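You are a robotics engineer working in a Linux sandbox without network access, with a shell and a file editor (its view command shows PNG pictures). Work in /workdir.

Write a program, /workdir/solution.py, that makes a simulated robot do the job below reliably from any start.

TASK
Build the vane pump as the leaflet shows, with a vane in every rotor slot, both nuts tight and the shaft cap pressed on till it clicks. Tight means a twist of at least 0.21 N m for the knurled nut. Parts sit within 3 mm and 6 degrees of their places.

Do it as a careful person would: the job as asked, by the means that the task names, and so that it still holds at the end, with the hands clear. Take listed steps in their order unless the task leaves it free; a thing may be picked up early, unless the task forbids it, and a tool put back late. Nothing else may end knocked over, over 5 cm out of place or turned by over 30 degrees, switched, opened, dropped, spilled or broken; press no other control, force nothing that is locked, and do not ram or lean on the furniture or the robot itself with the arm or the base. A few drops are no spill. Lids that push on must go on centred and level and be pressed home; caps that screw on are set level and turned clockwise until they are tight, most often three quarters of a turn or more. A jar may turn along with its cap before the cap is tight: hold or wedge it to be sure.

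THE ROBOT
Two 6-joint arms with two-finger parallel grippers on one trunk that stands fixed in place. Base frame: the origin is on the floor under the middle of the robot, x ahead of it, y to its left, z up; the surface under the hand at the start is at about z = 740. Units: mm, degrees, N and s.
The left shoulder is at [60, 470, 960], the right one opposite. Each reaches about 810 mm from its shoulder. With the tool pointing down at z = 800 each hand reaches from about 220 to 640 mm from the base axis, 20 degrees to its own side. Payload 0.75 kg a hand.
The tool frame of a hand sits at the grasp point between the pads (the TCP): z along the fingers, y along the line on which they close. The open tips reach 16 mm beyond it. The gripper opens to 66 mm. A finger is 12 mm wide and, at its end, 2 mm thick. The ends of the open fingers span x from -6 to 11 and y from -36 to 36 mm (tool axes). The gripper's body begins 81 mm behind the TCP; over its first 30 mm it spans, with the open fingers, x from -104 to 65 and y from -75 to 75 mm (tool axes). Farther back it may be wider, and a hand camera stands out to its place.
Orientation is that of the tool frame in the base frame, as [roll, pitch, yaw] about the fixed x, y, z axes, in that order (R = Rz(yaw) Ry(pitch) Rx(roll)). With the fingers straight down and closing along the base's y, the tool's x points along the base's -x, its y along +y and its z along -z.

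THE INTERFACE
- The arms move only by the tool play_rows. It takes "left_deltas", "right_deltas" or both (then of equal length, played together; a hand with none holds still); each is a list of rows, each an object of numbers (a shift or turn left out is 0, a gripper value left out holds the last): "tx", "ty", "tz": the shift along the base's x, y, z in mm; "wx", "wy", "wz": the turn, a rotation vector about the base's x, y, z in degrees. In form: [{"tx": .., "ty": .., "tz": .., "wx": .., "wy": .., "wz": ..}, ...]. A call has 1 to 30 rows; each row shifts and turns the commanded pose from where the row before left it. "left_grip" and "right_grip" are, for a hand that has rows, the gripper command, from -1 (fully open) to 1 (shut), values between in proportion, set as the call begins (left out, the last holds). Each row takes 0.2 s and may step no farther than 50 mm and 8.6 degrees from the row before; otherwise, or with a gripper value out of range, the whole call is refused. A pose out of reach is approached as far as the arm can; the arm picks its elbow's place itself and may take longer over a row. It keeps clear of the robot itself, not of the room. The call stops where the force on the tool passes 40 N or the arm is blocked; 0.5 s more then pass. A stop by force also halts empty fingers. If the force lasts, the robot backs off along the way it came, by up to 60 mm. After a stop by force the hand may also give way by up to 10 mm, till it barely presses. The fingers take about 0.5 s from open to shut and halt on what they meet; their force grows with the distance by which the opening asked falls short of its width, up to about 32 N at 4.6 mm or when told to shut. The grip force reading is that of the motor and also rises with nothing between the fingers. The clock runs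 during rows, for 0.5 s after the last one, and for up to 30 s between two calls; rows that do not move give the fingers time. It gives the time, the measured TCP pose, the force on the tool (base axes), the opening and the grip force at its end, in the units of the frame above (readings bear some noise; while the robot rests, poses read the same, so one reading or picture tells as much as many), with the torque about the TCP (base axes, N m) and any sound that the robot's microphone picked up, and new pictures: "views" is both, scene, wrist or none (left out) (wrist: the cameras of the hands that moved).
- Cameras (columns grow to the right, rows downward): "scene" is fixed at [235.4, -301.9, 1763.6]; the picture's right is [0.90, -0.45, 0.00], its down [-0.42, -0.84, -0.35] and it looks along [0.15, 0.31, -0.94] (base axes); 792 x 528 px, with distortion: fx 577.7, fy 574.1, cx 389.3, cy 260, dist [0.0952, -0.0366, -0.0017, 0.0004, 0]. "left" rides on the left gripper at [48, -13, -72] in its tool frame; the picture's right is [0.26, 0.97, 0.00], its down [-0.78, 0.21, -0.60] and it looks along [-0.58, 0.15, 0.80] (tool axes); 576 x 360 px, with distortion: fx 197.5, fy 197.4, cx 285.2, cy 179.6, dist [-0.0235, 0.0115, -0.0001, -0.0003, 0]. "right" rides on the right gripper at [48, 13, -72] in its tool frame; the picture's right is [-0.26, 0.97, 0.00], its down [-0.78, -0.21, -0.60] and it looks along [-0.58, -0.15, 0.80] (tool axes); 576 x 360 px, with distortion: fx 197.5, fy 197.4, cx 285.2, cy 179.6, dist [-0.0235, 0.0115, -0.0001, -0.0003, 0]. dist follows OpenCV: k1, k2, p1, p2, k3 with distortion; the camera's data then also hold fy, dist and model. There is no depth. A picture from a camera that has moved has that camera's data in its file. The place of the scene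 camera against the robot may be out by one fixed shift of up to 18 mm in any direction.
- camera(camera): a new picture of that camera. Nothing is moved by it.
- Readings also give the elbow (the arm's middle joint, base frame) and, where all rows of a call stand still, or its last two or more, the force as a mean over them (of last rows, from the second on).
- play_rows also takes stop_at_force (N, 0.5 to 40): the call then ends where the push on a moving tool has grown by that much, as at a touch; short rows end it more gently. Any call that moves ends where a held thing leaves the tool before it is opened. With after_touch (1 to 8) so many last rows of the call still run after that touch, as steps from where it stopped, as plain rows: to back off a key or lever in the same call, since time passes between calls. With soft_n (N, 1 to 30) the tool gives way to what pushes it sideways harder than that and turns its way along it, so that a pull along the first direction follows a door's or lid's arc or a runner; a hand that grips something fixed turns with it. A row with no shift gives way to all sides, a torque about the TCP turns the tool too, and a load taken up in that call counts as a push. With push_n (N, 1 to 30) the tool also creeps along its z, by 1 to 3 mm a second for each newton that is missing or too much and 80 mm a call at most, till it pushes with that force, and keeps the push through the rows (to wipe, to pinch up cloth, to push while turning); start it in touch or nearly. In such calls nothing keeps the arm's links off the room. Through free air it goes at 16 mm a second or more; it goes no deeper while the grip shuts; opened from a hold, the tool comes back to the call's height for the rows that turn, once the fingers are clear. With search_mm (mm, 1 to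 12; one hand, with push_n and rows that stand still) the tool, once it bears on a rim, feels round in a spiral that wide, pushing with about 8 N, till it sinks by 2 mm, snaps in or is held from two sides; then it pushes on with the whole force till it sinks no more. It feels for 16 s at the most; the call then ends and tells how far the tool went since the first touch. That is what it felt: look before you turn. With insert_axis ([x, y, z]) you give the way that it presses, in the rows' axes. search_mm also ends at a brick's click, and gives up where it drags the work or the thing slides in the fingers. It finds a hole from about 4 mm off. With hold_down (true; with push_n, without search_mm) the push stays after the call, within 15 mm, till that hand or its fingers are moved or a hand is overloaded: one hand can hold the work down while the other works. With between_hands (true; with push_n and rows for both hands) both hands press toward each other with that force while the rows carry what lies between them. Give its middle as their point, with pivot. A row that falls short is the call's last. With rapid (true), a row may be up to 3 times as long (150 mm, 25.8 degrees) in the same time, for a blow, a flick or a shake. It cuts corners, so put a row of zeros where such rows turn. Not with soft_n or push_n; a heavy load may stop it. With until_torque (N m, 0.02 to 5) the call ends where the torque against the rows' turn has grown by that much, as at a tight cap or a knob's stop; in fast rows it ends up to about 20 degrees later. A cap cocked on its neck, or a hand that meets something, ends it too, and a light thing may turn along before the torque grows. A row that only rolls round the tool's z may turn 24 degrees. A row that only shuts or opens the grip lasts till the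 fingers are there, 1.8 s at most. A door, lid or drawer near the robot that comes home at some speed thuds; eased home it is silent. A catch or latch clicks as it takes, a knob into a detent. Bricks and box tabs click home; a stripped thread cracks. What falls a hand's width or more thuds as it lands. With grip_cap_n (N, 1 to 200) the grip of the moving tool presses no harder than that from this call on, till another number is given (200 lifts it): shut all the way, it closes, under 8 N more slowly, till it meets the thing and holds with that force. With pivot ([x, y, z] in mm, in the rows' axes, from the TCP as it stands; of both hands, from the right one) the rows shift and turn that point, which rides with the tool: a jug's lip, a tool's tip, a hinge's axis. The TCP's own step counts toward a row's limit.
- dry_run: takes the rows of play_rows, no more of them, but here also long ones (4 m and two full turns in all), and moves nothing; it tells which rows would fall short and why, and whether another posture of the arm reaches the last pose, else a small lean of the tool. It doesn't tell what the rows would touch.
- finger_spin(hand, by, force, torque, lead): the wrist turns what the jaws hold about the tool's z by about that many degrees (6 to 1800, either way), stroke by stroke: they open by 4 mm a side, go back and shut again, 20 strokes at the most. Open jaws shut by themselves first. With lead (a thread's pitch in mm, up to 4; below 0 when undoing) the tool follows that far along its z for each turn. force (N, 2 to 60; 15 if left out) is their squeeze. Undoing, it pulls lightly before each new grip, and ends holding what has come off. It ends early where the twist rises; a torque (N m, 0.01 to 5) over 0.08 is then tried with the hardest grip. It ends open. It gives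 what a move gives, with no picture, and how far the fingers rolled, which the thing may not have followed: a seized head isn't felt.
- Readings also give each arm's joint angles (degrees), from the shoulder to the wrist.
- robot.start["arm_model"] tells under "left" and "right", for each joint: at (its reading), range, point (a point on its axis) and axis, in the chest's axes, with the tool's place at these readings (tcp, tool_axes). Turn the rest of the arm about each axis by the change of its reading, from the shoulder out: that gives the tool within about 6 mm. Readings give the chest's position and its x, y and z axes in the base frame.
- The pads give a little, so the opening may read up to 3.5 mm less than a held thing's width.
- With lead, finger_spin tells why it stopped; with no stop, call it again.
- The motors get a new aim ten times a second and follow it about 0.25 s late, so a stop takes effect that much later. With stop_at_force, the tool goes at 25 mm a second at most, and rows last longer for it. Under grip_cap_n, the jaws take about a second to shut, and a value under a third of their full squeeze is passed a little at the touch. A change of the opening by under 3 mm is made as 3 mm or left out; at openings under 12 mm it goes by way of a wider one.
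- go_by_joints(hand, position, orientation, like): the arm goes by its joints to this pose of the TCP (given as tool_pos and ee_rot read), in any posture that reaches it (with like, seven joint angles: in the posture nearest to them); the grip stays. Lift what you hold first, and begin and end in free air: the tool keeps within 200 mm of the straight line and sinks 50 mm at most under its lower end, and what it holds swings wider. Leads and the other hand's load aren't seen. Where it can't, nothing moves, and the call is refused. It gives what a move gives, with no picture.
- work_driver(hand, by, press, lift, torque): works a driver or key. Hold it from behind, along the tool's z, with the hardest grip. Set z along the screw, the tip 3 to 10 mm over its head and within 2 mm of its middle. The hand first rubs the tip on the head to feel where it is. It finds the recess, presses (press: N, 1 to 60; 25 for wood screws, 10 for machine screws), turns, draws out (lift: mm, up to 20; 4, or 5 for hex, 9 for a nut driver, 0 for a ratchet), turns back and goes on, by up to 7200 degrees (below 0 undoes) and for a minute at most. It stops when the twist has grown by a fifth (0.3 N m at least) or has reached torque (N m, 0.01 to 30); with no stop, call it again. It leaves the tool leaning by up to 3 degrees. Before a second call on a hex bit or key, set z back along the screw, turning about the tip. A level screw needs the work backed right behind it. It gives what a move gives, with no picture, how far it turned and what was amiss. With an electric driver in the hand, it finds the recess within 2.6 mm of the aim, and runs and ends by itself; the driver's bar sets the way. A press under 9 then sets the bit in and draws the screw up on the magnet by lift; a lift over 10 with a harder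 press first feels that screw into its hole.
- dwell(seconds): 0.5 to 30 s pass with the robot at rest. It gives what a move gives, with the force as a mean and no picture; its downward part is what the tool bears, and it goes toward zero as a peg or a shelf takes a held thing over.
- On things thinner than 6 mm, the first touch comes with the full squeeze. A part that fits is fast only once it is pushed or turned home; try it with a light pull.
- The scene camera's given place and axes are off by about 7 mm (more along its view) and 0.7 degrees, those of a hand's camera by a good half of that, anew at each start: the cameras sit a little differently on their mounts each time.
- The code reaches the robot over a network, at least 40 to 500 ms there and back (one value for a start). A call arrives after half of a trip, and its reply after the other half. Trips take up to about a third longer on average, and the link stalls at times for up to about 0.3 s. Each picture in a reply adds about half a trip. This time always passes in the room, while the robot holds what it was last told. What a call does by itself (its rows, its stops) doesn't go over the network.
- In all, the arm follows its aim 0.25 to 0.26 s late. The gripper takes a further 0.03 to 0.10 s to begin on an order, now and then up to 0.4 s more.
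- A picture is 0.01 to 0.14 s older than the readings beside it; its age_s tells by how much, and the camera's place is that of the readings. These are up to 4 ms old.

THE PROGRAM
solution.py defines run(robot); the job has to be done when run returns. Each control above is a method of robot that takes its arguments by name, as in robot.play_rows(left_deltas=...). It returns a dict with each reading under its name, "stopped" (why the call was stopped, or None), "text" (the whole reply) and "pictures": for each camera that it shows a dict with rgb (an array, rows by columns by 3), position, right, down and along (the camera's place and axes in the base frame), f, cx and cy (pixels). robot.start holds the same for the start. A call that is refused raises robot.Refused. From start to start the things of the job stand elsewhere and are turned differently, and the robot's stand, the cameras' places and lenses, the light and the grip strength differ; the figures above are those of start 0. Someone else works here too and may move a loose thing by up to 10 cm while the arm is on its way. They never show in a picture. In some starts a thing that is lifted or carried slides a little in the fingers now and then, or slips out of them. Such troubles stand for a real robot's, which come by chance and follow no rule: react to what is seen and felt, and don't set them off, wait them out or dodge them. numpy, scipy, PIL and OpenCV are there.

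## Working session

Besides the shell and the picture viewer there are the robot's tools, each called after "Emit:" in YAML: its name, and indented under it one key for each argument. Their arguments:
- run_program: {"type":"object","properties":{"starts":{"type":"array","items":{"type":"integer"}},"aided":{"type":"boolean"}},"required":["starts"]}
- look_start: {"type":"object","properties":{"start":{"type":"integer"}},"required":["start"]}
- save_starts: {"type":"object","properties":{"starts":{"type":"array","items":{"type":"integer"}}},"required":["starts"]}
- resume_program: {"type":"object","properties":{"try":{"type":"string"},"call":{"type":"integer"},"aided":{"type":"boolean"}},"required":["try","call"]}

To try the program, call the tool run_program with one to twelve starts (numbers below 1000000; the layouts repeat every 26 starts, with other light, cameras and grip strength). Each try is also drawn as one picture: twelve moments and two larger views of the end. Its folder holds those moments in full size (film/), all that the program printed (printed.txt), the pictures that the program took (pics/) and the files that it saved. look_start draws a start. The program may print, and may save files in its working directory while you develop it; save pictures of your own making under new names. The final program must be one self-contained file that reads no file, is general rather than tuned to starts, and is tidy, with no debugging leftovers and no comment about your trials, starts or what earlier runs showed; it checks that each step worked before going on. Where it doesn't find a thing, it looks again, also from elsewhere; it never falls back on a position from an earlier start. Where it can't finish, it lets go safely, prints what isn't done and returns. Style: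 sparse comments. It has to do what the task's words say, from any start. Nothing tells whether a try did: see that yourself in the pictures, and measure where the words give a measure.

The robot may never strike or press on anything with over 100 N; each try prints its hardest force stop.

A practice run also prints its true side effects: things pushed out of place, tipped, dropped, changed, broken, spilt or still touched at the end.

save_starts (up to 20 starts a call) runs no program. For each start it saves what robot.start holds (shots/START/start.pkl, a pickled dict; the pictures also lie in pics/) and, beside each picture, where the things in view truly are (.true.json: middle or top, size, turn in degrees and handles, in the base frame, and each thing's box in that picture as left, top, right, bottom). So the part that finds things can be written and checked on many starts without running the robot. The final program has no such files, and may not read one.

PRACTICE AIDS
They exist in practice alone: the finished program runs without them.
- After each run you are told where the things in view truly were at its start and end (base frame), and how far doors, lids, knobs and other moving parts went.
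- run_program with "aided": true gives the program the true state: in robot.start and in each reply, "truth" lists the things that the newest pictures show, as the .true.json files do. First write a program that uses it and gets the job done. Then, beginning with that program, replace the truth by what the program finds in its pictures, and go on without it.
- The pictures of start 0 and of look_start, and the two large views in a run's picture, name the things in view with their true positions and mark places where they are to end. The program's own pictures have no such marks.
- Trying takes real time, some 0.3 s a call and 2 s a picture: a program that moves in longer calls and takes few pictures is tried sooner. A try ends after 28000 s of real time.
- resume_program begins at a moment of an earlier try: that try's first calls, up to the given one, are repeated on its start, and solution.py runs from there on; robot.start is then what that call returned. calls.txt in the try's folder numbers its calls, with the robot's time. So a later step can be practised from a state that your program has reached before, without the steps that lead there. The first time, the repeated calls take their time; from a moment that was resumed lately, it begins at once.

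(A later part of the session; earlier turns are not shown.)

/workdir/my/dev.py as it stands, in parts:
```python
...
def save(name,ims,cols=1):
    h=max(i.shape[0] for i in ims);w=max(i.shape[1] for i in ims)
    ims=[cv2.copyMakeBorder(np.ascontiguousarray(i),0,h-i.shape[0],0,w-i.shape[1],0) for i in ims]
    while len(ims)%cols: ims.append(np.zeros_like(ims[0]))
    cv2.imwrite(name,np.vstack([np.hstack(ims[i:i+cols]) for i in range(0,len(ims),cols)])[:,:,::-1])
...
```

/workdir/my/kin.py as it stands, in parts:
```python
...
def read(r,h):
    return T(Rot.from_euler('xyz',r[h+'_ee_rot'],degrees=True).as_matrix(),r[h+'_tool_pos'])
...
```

Emit:
run_program:
  starts: [0,1,2,3,4,5,6,7,8,9,10,11]

```text
start 0: the program ran to its end; ended at 20 s after 13 calls; force stops 0; side effects: none; picture: runs/010_start0/film.png
truly, at the start (base frame, mm): bronze wear plate middle [473.0, 201.0, 762.0], turned -84.0 degrees; cam ring middle [378.0, 190.0, 756.0], turned 20.0 degrees; steel port plate middle [576.0, 212.0, 762.0], turned -84.0 degrees; pump cover middle [380.0, 310.0, 755.0], turned 52.0 degrees; dowel pin middle [640.0, -207.0, 778.0], turned -101.0 degrees; dowel pin middle [632.0, -246.0, 778.0], turned -101.0 degrees; pump shaft middle [623.0, -295.0, 791.0], turned -101.0 degrees; slotted rotor middle [604.0, -363.0, 777.0], turned -101.0 degrees; pump vane middle [559.0, -192.0, 770.0], turned -11.0 degrees; pump vane middle [553.0, -227.0, 770.0], turned -11.0 degrees; pump vane middle [546.0, -262.0, 770.0], turned -11.0 degrees; pump vane middle [539.0, -298.0, 770.0], turned -11.0 degrees; pump vane middle [532.0, -333.0, 770.0], turned -11.0 degrees; pump vane middle [525.0, -368.0, 770.0], turned -11.0 degrees; knurled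 nut middle [455.0, -332.0, 751.0], turned -14.0 degrees; knurled nut middle [432.0, -153.0, 751.0], turned -11.0 degrees
truly, at the end (base frame, mm): bronze wear plate middle [473.0, 201.0, 762.0], turned -84.0 degrees; cam ring middle [378.0, 190.0, 756.0], turned 20.0 degrees; steel port plate middle [576.0, 212.0, 762.0], turned -84.0 degrees; pump cover middle [380.0, 310.0, 755.0], turned 52.0 degrees; dowel pin middle [640.0, -207.0, 778.0], turned -101.0 degrees; dowel pin middle [632.0, -246.0, 778.0], turned -101.0 degrees; pump shaft middle [623.0, -295.0, 791.0], turned -101.0 degrees; slotted rotor middle [604.0, -363.0, 777.0], turned -101.0 degrees; pump vane middle [559.0, -192.0, 770.0], turned -11.0 degrees; pump vane middle [553.0, -227.0, 770.0], turned -11.0 degrees; pump vane middle [546.0, -262.0, 770.0], turned -11.0 degrees; pump vane middle [525.0, -368.0, 770.0], turned -11.0 degrees; knurled nut middle [455.0, -332.0, 751.0], turned -14.0 degrees; knurled nut middle [432.0, -153.0, 751.0], turned -11.0 degrees; shaft cap middle [317.0, -160.0, 748.0], turned -73.0 degrees; ribbed board middle [518.0, 271.0, 749.0], turned -84.0 degrees

start 1: the program ran to its end; ended at 17 s after 13 calls; force stops 0; side effects: none; picture: runs/010_start1/film.png
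truly, at the start (base frame, mm): bronze wear plate middle [489.0, 333.0, 762.0], turned -80.0 degrees; cam ring middle [608.0, 522.0, 763.0], turned -50.0 degrees; steel port plate middle [591.0, 351.0, 762.0], turned -80.0 degrees; pump cover middle [349.0, 256.0, 749.0], turned 99.0 degrees; dowel pin middle [511.0, -97.0, 778.0], turned -83.0 degrees; dowel pin middle [516.0, -137.0, 778.0], turned -83.0 degrees; pump shaft middle [522.0, -186.0, 791.0], turned -83.0 degrees; slotted rotor middle [524.0, -256.0, 777.0], turned -83.0 degrees; pump vane middle [429.0, -107.0, 770.0], turned 7.0 degrees; pump vane middle [434.0, -142.0, 770.0], turned 7.0 degrees; pump vane middle [438.0, -178.0, 770.0], turned 7.0 degrees; pump vane middle [442.0, -214.0, 770.0], turned 7.0 degrees; pump vane middle [447.0, -250.0, 770.0], turned 7.0 degrees; pump vane middle [451.0, -285.0, 770.0], turned 7.0 degrees; knurled nut middle [377.0, 21.0, 751.0], turned -76.0 degrees; knurled nut middle [603.0, 161.0, 751.0], turned 35.0 degrees
truly, at the end (base frame, mm): bronze wear plate middle [489.0, 333.0, 762.0], turned -80.0 degrees; cam ring middle [608.0, 522.0, 763.0], turned -50.0 degrees; steel port plate middle [591.0, 351.0, 762.0], turned -80.0 degrees; pump cover middle [349.0, 256.0, 749.0], turned 99.0 degrees; dowel pin middle [511.0, -97.0, 778.0], turned -83.0 degrees; dowel pin middle [516.0, -137.0, 778.0], turned -83.0 degrees; pump shaft middle [522.0, -186.0, 791.0], turned -83.0 degrees; slotted rotor middle [524.0, -256.0, 777.0], turned -83.0 degrees; pump vane middle [429.0, -107.0, 770.0], turned 7.0 degrees; pump vane middle [434.0, -142.0, 770.0], turned 7.0 degrees; pump vane middle [438.0, -178.0, 770.0], turned 7.0 degrees; pump vane middle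 [442.0, -214.0, 770.0], turned 7.0 degrees; pump vane middle [447.0, -250.0, 770.0], turned 7.0 degrees; pump vane middle [451.0, -285.0, 770.0], turned 7.0 degrees; knurled nut middle [377.0, 21.0, 751.0], turned -76.0 degrees; knurled nut middle [603.0, 161.0, 751.0], turned 35.0 degrees

start 2: the program ran to its end; ended at 22 s after 13 calls; force stops 0; side effects: none; picture: runs/010_start2/film.png
truly, at the start (base frame, mm): bronze wear plate middle [429.0, 317.0, 762.0], turned -80.0 degrees; cam ring middle [564.0, 521.0, 759.0], turned 153.0 degrees; steel port plate middle [532.0, 334.0, 762.0], turned -80.0 degrees; pump cover middle [331.0, 256.0, 749.0], turned -138.0 degrees; dowel pin middle [645.0, -143.0, 778.0], turned -124.0 degrees; dowel pin middle [623.0, -176.0, 778.0], turned -124.0 degrees; pump shaft middle [595.0, -218.0, 791.0], turned -124.0 degrees; slotted rotor middle [551.0, -272.0, 777.0], turned -124.0 degrees; pump vane middle [577.0, -97.0, 770.0], turned -34.0 degrees; pump vane middle [557.0, -127.0, 770.0], turned -34.0 degrees; pump vane middle [537.0, -157.0, 770.0], turned -34.0 degrees; pump vane middle [517.0, -187.0, 770.0], turned -34.0 degrees; pump vane middle [497.0, -217.0, 770.0], turned -34.0 degrees; pump vane middle [477.0, -247.0, 770.0], turned -34.0 degrees; knurled nut middle [309.0, 3.0, 751.0], turned 109.0 degrees; knurled nut middle [273.0, 69.0, 751.0], turned 62.0 degrees
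truly, at the end (base frame, mm): bronze wear plate middle [429.0, 317.0, 762.0], turned -80.0 degrees; cam ring middle [564.0, 521.0, 759.0], turned 153.0 degrees; steel port plate middle [532.0, 334.0, 762.0], turned -80.0 degrees; pump cover middle [331.0, 256.0, 749.0], turned -138.0 degrees; dowel pin middle [645.0, -143.0, 778.0], turned -124.0 degrees; dowel pin middle [623.0, -176.0, 778.0], turned -124.0 degrees; pump shaft middle [595.0, -218.0, 791.0], turned -124.0 degrees; slotted rotor middle [551.0, -272.0, 777.0], turned -124.0 degrees; pump vane middle [577.0, -97.0, 770.0], turned -34.0 degrees; pump vane middle [557.0, -127.0, 770.0], turned -34.0 degrees; pump vane middle [537.0, -157.0, 770.0], turned -34.0 degrees; pump vane middle [517.0, -187.0, 770.0], turned -34.0 degrees; pump vane middle [497.0, -217.0, 770.0], turned -34.0 degrees; pump vane middle [477.0, -247.0, 770.0], turned -34.0 degrees; knurled nut middle [309.0, 3.0, 751.0], turned 109.0 degrees; knurled nut middle [273.0, 69.0, 751.0], turned 62.0 degrees

start 3: the program ran to its end; ended at 19 s after 13 calls; force stops 0; side effects: none; picture: runs/010_start3/film.png
truly, at the start (base frame, mm): bronze wear plate middle [495.0, 237.0, 762.0], turned -94.0 degrees; cam ring middle [436.0, 387.0, 761.0], turned -76.0 degrees; steel port plate middle [599.0, 230.0, 762.0], turned -94.0 degrees; pump cover middle [563.0, 72.0, 757.0], turned 54.0 degrees; dowel pin middle [547.0, -201.0, 778.0], turned -128.0 degrees; dowel pin middle [523.0, -232.0, 778.0], turned -128.0 degrees; pump shaft middle [492.0, -272.0, 791.0], turned -128.0 degrees; slotted rotor middle [445.0, -324.0, 777.0], turned -128.0 degrees; pump vane middle [482.0, -151.0, 770.0], turned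 -38.0 degrees; pump vane middle [460.0, -179.0, 770.0], turned -38.0 degrees; pump vane middle [438.0, -208.0, 770.0], turned -38.0 degrees; pump vane middle [416.0, -236.0, 770.0], turned -38.0 degrees; pump vane middle [394.0, -265.0, 770.0], turned -38.0 degrees; pump vane middle [372.0, -293.0, 770.0], turned -38.0 degrees; knurled nut middle [585.0, -78.0, 751.0], turned 11.0 degrees; knurled nut middle [653.0, -276.0, 751.0], turned 43.0 degrees
truly, at the end (base frame, mm): bronze wear plate middle [495.0, 237.0, 762.0], turned -94.0 degrees; cam ring middle [436.0, 387.0, 761.0], turned -76.0 degrees; steel port plate middle [599.0, 230.0, 762.0], turned -94.0 degrees; pump cover middle [563.0, 72.0, 757.0], turned 54.0 degrees; dowel pin middle [547.0, -201.0, 778.0], turned -128.0 degrees; dowel pin middle [523.0, -232.0, 778.0], turned -128.0 degrees; pump shaft middle [492.0, -272.0, 791.0], turned -128.0 degrees; slotted rotor middle [445.0, -324.0, 777.0], turned -128.0 degrees; pump vane middle [482.0, -151.0, 770.0], turned -38.0 degrees; pump vane middle [460.0, -179.0, 770.0], turned -38.0 degrees; pump vane middle [438.0, -208.0, 770.0], turned -38.0 degrees; pump vane middle [416.0, -236.0, 770.0], turned -38.0 degrees; pump vane middle [394.0, -265.0, 770.0], turned -38.0 degrees; pump vane middle [372.0, -293.0, 770.0], turned -38.0 degrees; knurled nut middle [585.0, -78.0, 751.0], turned 11.0 degrees; knurled nut middle [653.0, -276.0, 751.0], turned 43.0 degrees

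start 4: the program ran to its end; ended at 18 s after 13 calls; force stops 0; side effects: none; picture: runs/010_start4/film.png
truly, at the start (base frame, mm): bronze wear plate middle [516.0, 200.0, 762.0], turned -97.0 degrees; cam ring middle [407.0, 116.0, 751.0], turned 24.0 degrees; steel port plate middle [620.0, 188.0, 762.0], turned -97.0 degrees; pump cover middle [658.0, 386.0, 758.0], turned -159.0 degrees; dowel pin middle [604.0, -185.0, 778.0], turned -89.0 degrees; dowel pin middle [605.0, -225.0, 778.0], turned -89.0 degrees; pump shaft middle [605.0, -275.0, 791.0], turned -89.0 degrees; slotted rotor middle [600.0, -345.0, 777.0], turned -89.0 degrees; pump vane middle [522.0, -186.0, 770.0], turned 1.0 degrees; pump vane middle [523.0, -222.0, 770.0], turned 1.0 degrees; pump vane middle [523.0, -258.0, 770.0], turned 1.0 degrees; pump vane middle [524.0, -294.0, 770.0], turned 1.0 degrees; pump vane middle [524.0, -330.0, 770.0], turned 1.0 degrees; pump vane middle [525.0, -366.0, 770.0], turned 1.0 degrees; knurled nut middle [385.0, -79.0, 751.0], turned -137.0 degrees; knurled nut middle [509.0, 69.0, 751.0], turned 136.0 degrees
truly, at the end (base frame, mm): bronze wear plate middle [516.0, 200.0, 762.0], turned -97.0 degrees; cam ring middle [407.0, 116.0, 751.0], turned 24.0 degrees; steel port plate middle [620.0, 188.0, 762.0], turned -97.0 degrees; pump cover middle [658.0, 386.0, 758.0], turned -159.0 degrees; dowel pin middle [604.0, -185.0, 778.0], turned -89.0 degrees; dowel pin middle [605.0, -225.0, 778.0], turned -89.0 degrees; pump shaft middle [605.0, -275.0, 791.0], turned -89.0 degrees; slotted rotor middle [600.0, -345.0, 777.0], turned -89.0 degrees; pump vane middle [522.0, -186.0, 770.0], turned 1.0 degrees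; pump vane middle [523.0, -222.0, 770.0], turned 1.0 degrees; pump vane middle [523.0, -258.0, 770.0], turned 1.0 degrees; pump vane middle [524.0, -294.0, 770.0], turned 1.0 degrees; pump vane middle [524.0, -330.0, 770.0], turned 1.0 degrees; pump vane middle [525.0, -366.0, 770.0], turned 1.0 degrees; knurled nut middle [385.0, -79.0, 751.0], turned -137.0 degrees; shaft cap middle [457.0, -441.0, 748.0], turned -106.0 degrees

start 5: the program ran to its end; ended at 19 s after 13 calls; force stops 0; side effects: none; picture: runs/010_start5/film.png
truly, at the start (base frame, mm): bronze wear plate middle [421.0, 325.0, 762.0], turned -95.0 degrees; cam ring middle [397.0, 488.0, 763.0], turned 173.0 degrees; steel port plate middle [524.0, 316.0, 762.0], turned -95.0 degrees; pump cover middle [574.0, 120.0, 756.0], turned -69.0 degrees; dowel pin middle [506.0, -119.0, 778.0], turned -97.0 degrees; dowel pin middle [502.0, -159.0, 778.0], turned -97.0 degrees; pump shaft middle [496.0, -209.0, 791.0], turned -97.0 degrees; slotted rotor middle [481.0, -277.0, 777.0], turned -97.0 degrees; pump vane middle [425.0, -110.0, 770.0], turned -7.0 degrees; pump vane middle [421.0, -145.0, 770.0], turned -7.0 degrees; pump vane middle [416.0, -181.0, 770.0], turned -7.0 degrees; pump vane middle [412.0, -217.0, 770.0], turned -7.0 degrees; pump vane middle [408.0, -252.0, 770.0], turned -7.0 degrees; pump vane middle [404.0, -288.0, 770.0], turned -7.0 degrees; knurled nut middle [487.0, 204.0, 752.0], turned -169.0 degrees; knurled nut middle [348.0, 55.0, 751.0], turned -9.0 degrees
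truly, at the end (base frame, mm): bronze wear plate middle [421.0, 325.0, 762.0], turned -95.0 degrees; cam ring middle [397.0, 488.0, 763.0], turned 173.0 degrees; steel port plate middle [524.0, 316.0, 762.0], turned -95.0 degrees; pump cover middle [574.0, 120.0, 756.0], turned -69.0 degrees; dowel pin middle [502.0, -159.0, 778.0], turned -97.0 degrees; pump shaft middle [496.0, -209.0, 791.0], turned -97.0 degrees; slotted rotor middle [481.0, -277.0, 777.0], turned -97.0 degrees; pump vane middle [425.0, -110.0, 770.0], turned -7.0 degrees; pump vane middle [421.0, -145.0, 770.0], turned -7.0 degrees; pump vane middle [416.0, -181.0, 770.0], turned -7.0 degrees; pump vane middle [412.0, -217.0, 770.0], turned -7.0 degrees; pump vane middle [408.0, -252.0, 770.0], turned -7.0 degrees; pump vane middle [404.0, -288.0, 770.0], turned -7.0 degrees; knurled nut middle [487.0, 204.0, 752.0], turned -169.0 degrees; knurled nut middle [348.0, 55.0, 751.0], turned -9.0 degrees; pump parts holder middle [456.0, -204.0, 753.0], turned -97.0 degrees

start 6: the program ran to its end; ended at 18 s after 13 calls; force stops 0; side effects: none; picture: runs/010_start6/film.png
truly, at the start (base frame, mm): bronze wear plate middle [434.0, 257.0, 762.0], turned -89.0 degrees; cam ring middle [335.0, 277.0, 751.0], turned -174.0 degrees; steel port plate middle [538.0, 259.0, 762.0], turned -89.0 degrees; pump cover middle [467.0, 384.0, 767.0], turned 93.0 degrees; dowel pin middle [577.0, -90.0, 778.0], turned -69.0 degrees; dowel pin middle [591.0, -127.0, 778.0], turned -69.0 degrees; pump shaft middle [608.0, -174.0, 791.0], turned -69.0 degrees; slotted rotor middle [627.0, -242.0, 777.0], turned -69.0 degrees; pump vane middle [500.0, -119.0, 770.0], turned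 21.0 degrees; pump vane middle [513.0, -152.0, 770.0], turned 21.0 degrees; pump vane middle [525.0, -186.0, 770.0], turned 21.0 degrees; pump vane middle [538.0, -220.0, 770.0], turned 21.0 degrees; pump vane middle [551.0, -254.0, 770.0], turned 21.0 degrees; pump vane middle [563.0, -287.0, 770.0], turned 21.0 degrees; knurled nut middle [275.0, 64.0, 751.0], turned -112.0 degrees; knurled nut middle [622.0, 144.0, 751.0], turned 136.0 degrees
truly, at the end (base frame, mm): bronze wear plate middle [434.0, 257.0, 762.0], turned -89.0 degrees; cam ring middle [335.0, 277.0, 751.0], turned -174.0 degrees; steel port plate middle [538.0, 259.0, 762.0], turned -89.0 degrees; pump cover middle [467.0, 384.0, 767.0], turned 93.0 degrees; dowel pin middle [577.0, -90.0, 778.0], turned -69.0 degrees; dowel pin middle [591.0, -127.0, 778.0], turned -69.0 degrees; pump shaft middle [608.0, -174.0, 791.0], turned -69.0 degrees; slotted rotor middle [627.0, -242.0, 777.0], turned -69.0 degrees; pump vane middle [500.0, -119.0, 770.0], turned 21.0 degrees; pump vane middle [513.0, -152.0, 770.0], turned 21.0 degrees; pump vane middle [525.0, -186.0, 770.0], turned 21.0 degrees; pump vane middle [538.0, -220.0, 770.0], turned 21.0 degrees; pump vane middle [551.0, -254.0, 770.0], turned 21.0 degrees; pump vane middle [563.0, -287.0, 770.0], turned 21.0 degrees; knurled nut middle [275.0, 64.0, 751.0], turned -112.0 degrees; knurled nut middle [622.0, 144.0, 751.0], turned 136.0 degrees

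start 7: the program ran to its end; ended at 18 s after 13 calls; force stops 0; side effects: none; picture: runs/010_start7/film.png
truly, at the start (base frame, mm): bronze wear plate middle [511.0, 165.0, 762.0], turned -66.0 degrees; cam ring middle [397.0, 318.0, 760.0], turned -135.0 degrees; steel port plate middle [606.0, 208.0, 762.0], turned -66.0 degrees; pump cover middle [334.0, 138.0, 749.0], turned 91.0 degrees; dowel pin middle [635.0, -181.0, 778.0], turned -102.0 degrees; dowel pin middle [627.0, -220.0, 778.0], turned -102.0 degrees; pump shaft middle [617.0, -269.0, 791.0], turned -102.0 degrees; slotted rotor middle [597.0, -337.0, 777.0], turned -102.0 degrees; pump vane middle [555.0, -165.0, 770.0], turned -12.0 degrees; pump vane middle [548.0, -200.0, 770.0], turned -12.0 degrees; pump vane middle [540.0, -235.0, 770.0], turned -12.0 degrees; pump vane middle [533.0, -271.0, 770.0], turned -12.0 degrees; pump vane middle [526.0, -306.0, 770.0], turned -12.0 degrees; pump vane middle [519.0, -341.0, 770.0], turned -12.0 degrees; knurled nut middle [306.0, -218.0, 751.0], turned 46.0 degrees; knurled nut middle [298.0, -382.0, 751.0], turned 74.0 degrees
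truly, at the end (base frame, mm): bronze wear plate middle [511.0, 165.0, 762.0], turned -66.0 degrees; cam ring middle [397.0, 318.0, 760.0], turned -135.0 degrees; steel port plate middle [606.0, 208.0, 762.0], turned -66.0 degrees; pump cover middle [334.0, 138.0, 749.0], turned 91.0 degrees; dowel pin middle [635.0, -181.0, 778.0], turned -102.0 degrees; dowel pin middle [627.0, -220.0, 778.0], turned -102.0 degrees; pump shaft middle [617.0, -269.0, 791.0], turned -102.0 degrees; slotted rotor middle [597.0, -337.0, 777.0], turned -102.0 degrees; pump vane middle [555.0, -165.0, 770.0], turned -12.0 degrees; pump vane middle [548.0, -200.0, 770.0], turned -12.0 degrees; pump vane middle [540.0, -235.0, 770.0], turned -12.0 degrees; pump vane middle [533.0, -271.0, 770.0], turned -12.0 degrees; pump vane middle [526.0, -306.0, 770.0], turned -12.0 degrees; pump vane middle [519.0, -341.0, 770.0], turned -12.0 degrees; knurled nut middle [306.0, -218.0, 751.0], turned 46.0 degrees; knurled nut middle [298.0, -382.0, 751.0], turned 74.0 degrees

start 8: the program ran to its end; ended at 23 s after 13 calls; force stops 0; side effects: none; picture: runs/010_start8/film.png
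truly, at the start (base frame, mm): bronze wear plate middle [417.0, 315.0, 762.0], turned -81.0 degrees; cam ring middle [335.0, 176.0, 751.0], turned 122.0 degrees; steel port plate middle [520.0, 330.0, 762.0], turned -81.0 degrees; pump cover middle [670.0, 381.0, 749.0], turned 45.0 degrees; dowel pin middle [512.0, -33.0, 778.0], turned -94.0 degrees; dowel pin middle [509.0, -73.0, 778.0], turned -94.0 degrees; pump shaft middle [505.0, -123.0, 791.0], turned -94.0 degrees; slotted rotor middle [494.0, -192.0, 777.0], turned -94.0 degrees; pump vane middle [430.0, -27.0, 770.0], turned -4.0 degrees; pump vane middle [427.0, -63.0, 770.0], turned -4.0 degrees; pump vane middle [425.0, -99.0, 770.0], turned -4.0 degrees; pump vane middle [422.0, -135.0, 770.0], turned -4.0 degrees; pump vane middle [420.0, -171.0, 770.0], turned -4.0 degrees; pump vane middle [417.0, -206.0, 770.0], turned -4.0 degrees; knurled nut middle [299.0, -265.0, 751.0], turned -102.0 degrees; knurled nut middle [485.0, -283.0, 751.0], turned 47.0 degrees
truly, at the end (base frame, mm): bronze wear plate middle [417.0, 315.0, 762.0], turned -81.0 degrees; cam ring middle [335.0, 176.0, 751.0], turned 122.0 degrees; steel port plate middle [520.0, 330.0, 762.0], turned -81.0 degrees; pump cover middle [670.0, 381.0, 749.0], turned 45.0 degrees; pump shaft middle [505.0, -123.0, 791.0], turned -94.0 degrees; slotted rotor middle [494.0, -192.0, 777.0], turned -94.0 degrees; pump vane middle [430.0, -27.0, 770.0], turned -4.0 degrees; pump vane middle [427.0, -63.0, 770.0], turned -4.0 degrees; pump vane middle [425.0, -99.0, 770.0], turned -4.0 degrees; pump vane middle [422.0, -135.0, 770.0], turned -4.0 degrees; pump vane middle [420.0, -171.0, 770.0], turned -4.0 degrees; pump vane middle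 [417.0, -206.0, 770.0], turned -4.0 degrees; knurled nut middle [299.0, -265.0, 751.0], turned -102.0 degrees; knurled nut middle [485.0, -283.0, 751.0], turned 47.0 degrees; shaft cap middle [323.0, 77.0, 748.0], turned -169.0 degrees; ribbed board middle [459.0, 387.0, 749.0], turned -81.0 degrees

start 9: the program ran to its end; ended at 19 s after 13 calls; force stops 0; side effects: none; picture: runs/010_start9/film.png
truly, at the start (base frame, mm): bronze wear plate middle [382.0, 227.0, 762.0], turned -95.0 degrees; cam ring middle [385.0, 395.0, 767.0], turned -26.0 degrees; steel port plate middle [486.0, 218.0, 762.0], turned -95.0 degrees; pump cover middle [580.0, 389.0, 755.0], turned -107.0 degrees; dowel pin middle [492.0, -157.0, 778.0], turned -75.0 degrees; dowel pin middle [502.0, -196.0, 778.0], turned -75.0 degrees; pump shaft middle [516.0, -244.0, 791.0], turned -75.0 degrees; slotted rotor middle [529.0, -313.0, 777.0], turned -75.0 degrees; pump vane middle [413.0, -179.0, 770.0], turned 15.0 degrees; pump vane middle [422.0, -214.0, 770.0], turned 15.0 degrees; pump vane middle [432.0, -248.0, 770.0], turned 15.0 degrees; pump vane middle [441.0, -283.0, 770.0], turned 15.0 degrees; pump vane middle [451.0, -318.0, 770.0], turned 15.0 degrees; pump vane middle [461.0, -352.0, 770.0], turned 15.0 degrees; knurled nut middle [423.0, 117.0, 751.0], turned 20.0 degrees; knurled nut middle [691.0, -208.0, 751.0], turned -178.0 degrees
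truly, at the end (base frame, mm): bronze wear plate middle [382.0, 227.0, 762.0], turned -95.0 degrees; cam ring middle [385.0, 395.0, 767.0], turned -26.0 degrees; steel port plate middle [486.0, 218.0, 762.0], turned -95.0 degrees; pump cover middle [580.0, 389.0, 755.0], turned -107.0 degrees; dowel pin middle [492.0, -157.0, 778.0], turned -75.0 degrees; dowel pin middle [502.0, -196.0, 778.0], turned -75.0 degrees; pump shaft middle [516.0, -244.0, 791.0], turned -75.0 degrees; slotted rotor middle [529.0, -313.0, 777.0], turned -75.0 degrees; pump vane middle [413.0, -179.0, 770.0], turned 15.0 degrees; pump vane middle [422.0, -214.0, 770.0], turned 15.0 degrees; pump vane middle [432.0, -248.0, 770.0], turned 15.0 degrees; pump vane middle [441.0, -283.0, 770.0], turned 15.0 degrees; pump vane middle [451.0, -318.0, 770.0], turned 15.0 degrees; pump vane middle [461.0, -352.0, 770.0], turned 15.0 degrees; knurled nut middle [423.0, 117.0, 751.0], turned 20.0 degrees; knurled nut middle [691.0, -208.0, 751.0], turned -178.0 degrees

start 10: the program ran to its end; ended at 18 s after 13 calls; force stops 0; side effects: none; picture: runs/010_start10/film.png
truly, at the start (base frame, mm): bronze wear plate middle [486.0, 145.0, 762.0], turned -72.0 degrees; cam ring middle [356.0, 298.0, 756.0], turned -96.0 degrees; steel port plate middle [585.0, 177.0, 762.0], turned -72.0 degrees; pump cover middle [488.0, 306.0, 767.0], turned -138.0 degrees; dowel pin middle [559.0, -254.0, 778.0], turned -71.0 degrees; dowel pin middle [571.0, -292.0, 778.0], turned -71.0 degrees; pump shaft middle [588.0, -340.0, 791.0], turned -71.0 degrees; slotted rotor middle [605.0, -408.0, 777.0], turned -71.0 degrees; pump vane middle [481.0, -281.0, 770.0], turned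 19.0 degrees; pump vane middle [493.0, -315.0, 770.0], turned 19.0 degrees; pump vane middle [504.0, -349.0, 770.0], turned 19.0 degrees; pump vane middle [516.0, -383.0, 770.0], turned 19.0 degrees; pump vane middle [527.0, -417.0, 770.0], turned 19.0 degrees; pump vane middle [539.0, -451.0, 770.0], turned 19.0 degrees; knurled nut middle [354.0, -70.0, 751.0], turned 175.0 degrees; knurled nut middle [340.0, -330.0, 751.0], turned -8.0 degrees
truly, at the end (base frame, mm): bronze wear plate middle [486.0, 145.0, 762.0], turned -72.0 degrees; cam ring middle [356.0, 298.0, 756.0], turned -96.0 degrees; steel port plate middle [585.0, 177.0, 762.0], turned -72.0 degrees; pump cover middle [488.0, 306.0, 767.0], turned -138.0 degrees; dowel pin middle [559.0, -254.0, 778.0], turned -71.0 degrees; dowel pin middle [571.0, -292.0, 778.0], turned -71.0 degrees; pump shaft middle [588.0, -340.0, 791.0], turned -71.0 degrees; slotted rotor middle [605.0, -408.0, 777.0], turned -71.0 degrees; pump vane middle [481.0, -281.0, 770.0], turned 19.0 degrees; pump vane middle [493.0, -315.0, 770.0], turned 19.0 degrees; pump vane middle [504.0, -349.0, 770.0], turned 19.0 degrees; pump vane middle [516.0, -383.0, 770.0], turned 19.0 degrees; pump vane middle [527.0, -417.0, 770.0], turned 19.0 degrees; pump vane middle [539.0, -451.0, 770.0], turned 19.0 degrees; knurled nut middle [354.0, -70.0, 751.0], turned 175.0 degrees; knurled nut middle [340.0, -330.0, 751.0], turned -8.0 degrees

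start 11: the program ran to its end; ended at 19 s after 13 calls; force stops 0; side effects: none; picture: runs/010_start11/film.png
truly, at the start (base frame, mm): bronze wear plate middle [456.0, 337.0, 762.0], turned -88.0 degrees; cam ring middle [332.0, 258.0, 751.0], turned 8.0 degrees; steel port plate middle [560.0, 340.0, 762.0], turned -88.0 degrees; pump cover middle [618.0, 164.0, 749.0], turned 155.0 degrees; dowel pin middle [510.0, -50.0, 778.0], turned -75.0 degrees; dowel pin middle [521.0, -88.0, 778.0], turned -75.0 degrees; pump shaft middle [534.0, -137.0, 791.0], turned -75.0 degrees; slotted rotor middle [547.0, -206.0, 777.0], turned -75.0 degrees; pump vane middle [431.0, -72.0, 770.0], turned 15.0 degrees; pump vane middle [441.0, -106.0, 770.0], turned 15.0 degrees; pump vane middle [450.0, -141.0, 770.0], turned 15.0 degrees; pump vane middle [460.0, -176.0, 770.0], turned 15.0 degrees; pump vane middle [469.0, -210.0, 770.0], turned 15.0 degrees; pump vane middle [479.0, -245.0, 770.0], turned 15.0 degrees; knurled nut middle [246.0, 35.0, 751.0], turned 113.0 degrees; knurled nut middle [378.0, 93.0, 751.0], turned -81.0 degrees
truly, at the end (base frame, mm): bronze wear plate middle [456.0, 337.0, 762.0], turned -88.0 degrees; cam ring middle [332.0, 258.0, 751.0], turned 8.0 degrees; steel port plate middle [560.0, 340.0, 762.0], turned -88.0 degrees; pump cover middle [618.0, 164.0, 749.0], turned 155.0 degrees; slotted rotor middle [547.0, -206.0, 777.0], turned -75.0 degrees; pump vane middle [431.0, -72.0, 770.0], turned 15.0 degrees; pump vane middle [441.0, -106.0, 770.0], turned 15.0 degrees; pump vane middle [450.0, -141.0, 770.0], turned 15.0 degrees; pump vane middle [460.0, -176.0, 770.0], turned 15.0 degrees; pump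 vane middle [469.0, -210.0, 770.0], turned 15.0 degrees; pump vane middle [479.0, -245.0, 770.0], turned 15.0 degrees; knurled nut middle [246.0, 35.0, 751.0], turned 113.0 degrees; knurled nut middle [378.0, 93.0, 751.0], turned -81.0 degrees; shaft cap middle [451.0, -322.0, 748.0], turned 22.0 degrees; pump parts holder middle [495.0, -147.0, 753.0], turned -75.0 degrees; ribbed board middle [506.0, 404.0, 749.0], turned -88.0 degrees
```

```bash
cd /workdir; rm -f my/a.png; cat > my/t.py <<'E'
exec(open('/workdir/my/dev.py').read())
ims=[cv2.resize(pickle.load(open(f'runs/010_start{s}/shots.pkl','rb'))[0][0][2]['rgb'],None,fx=.62,fy=.62,interpolation=cv2.INTER_AREA) for s in range(12)]
save('my/a.png',ims,4)
E
python my/t.py
```

```text
(no output)
```

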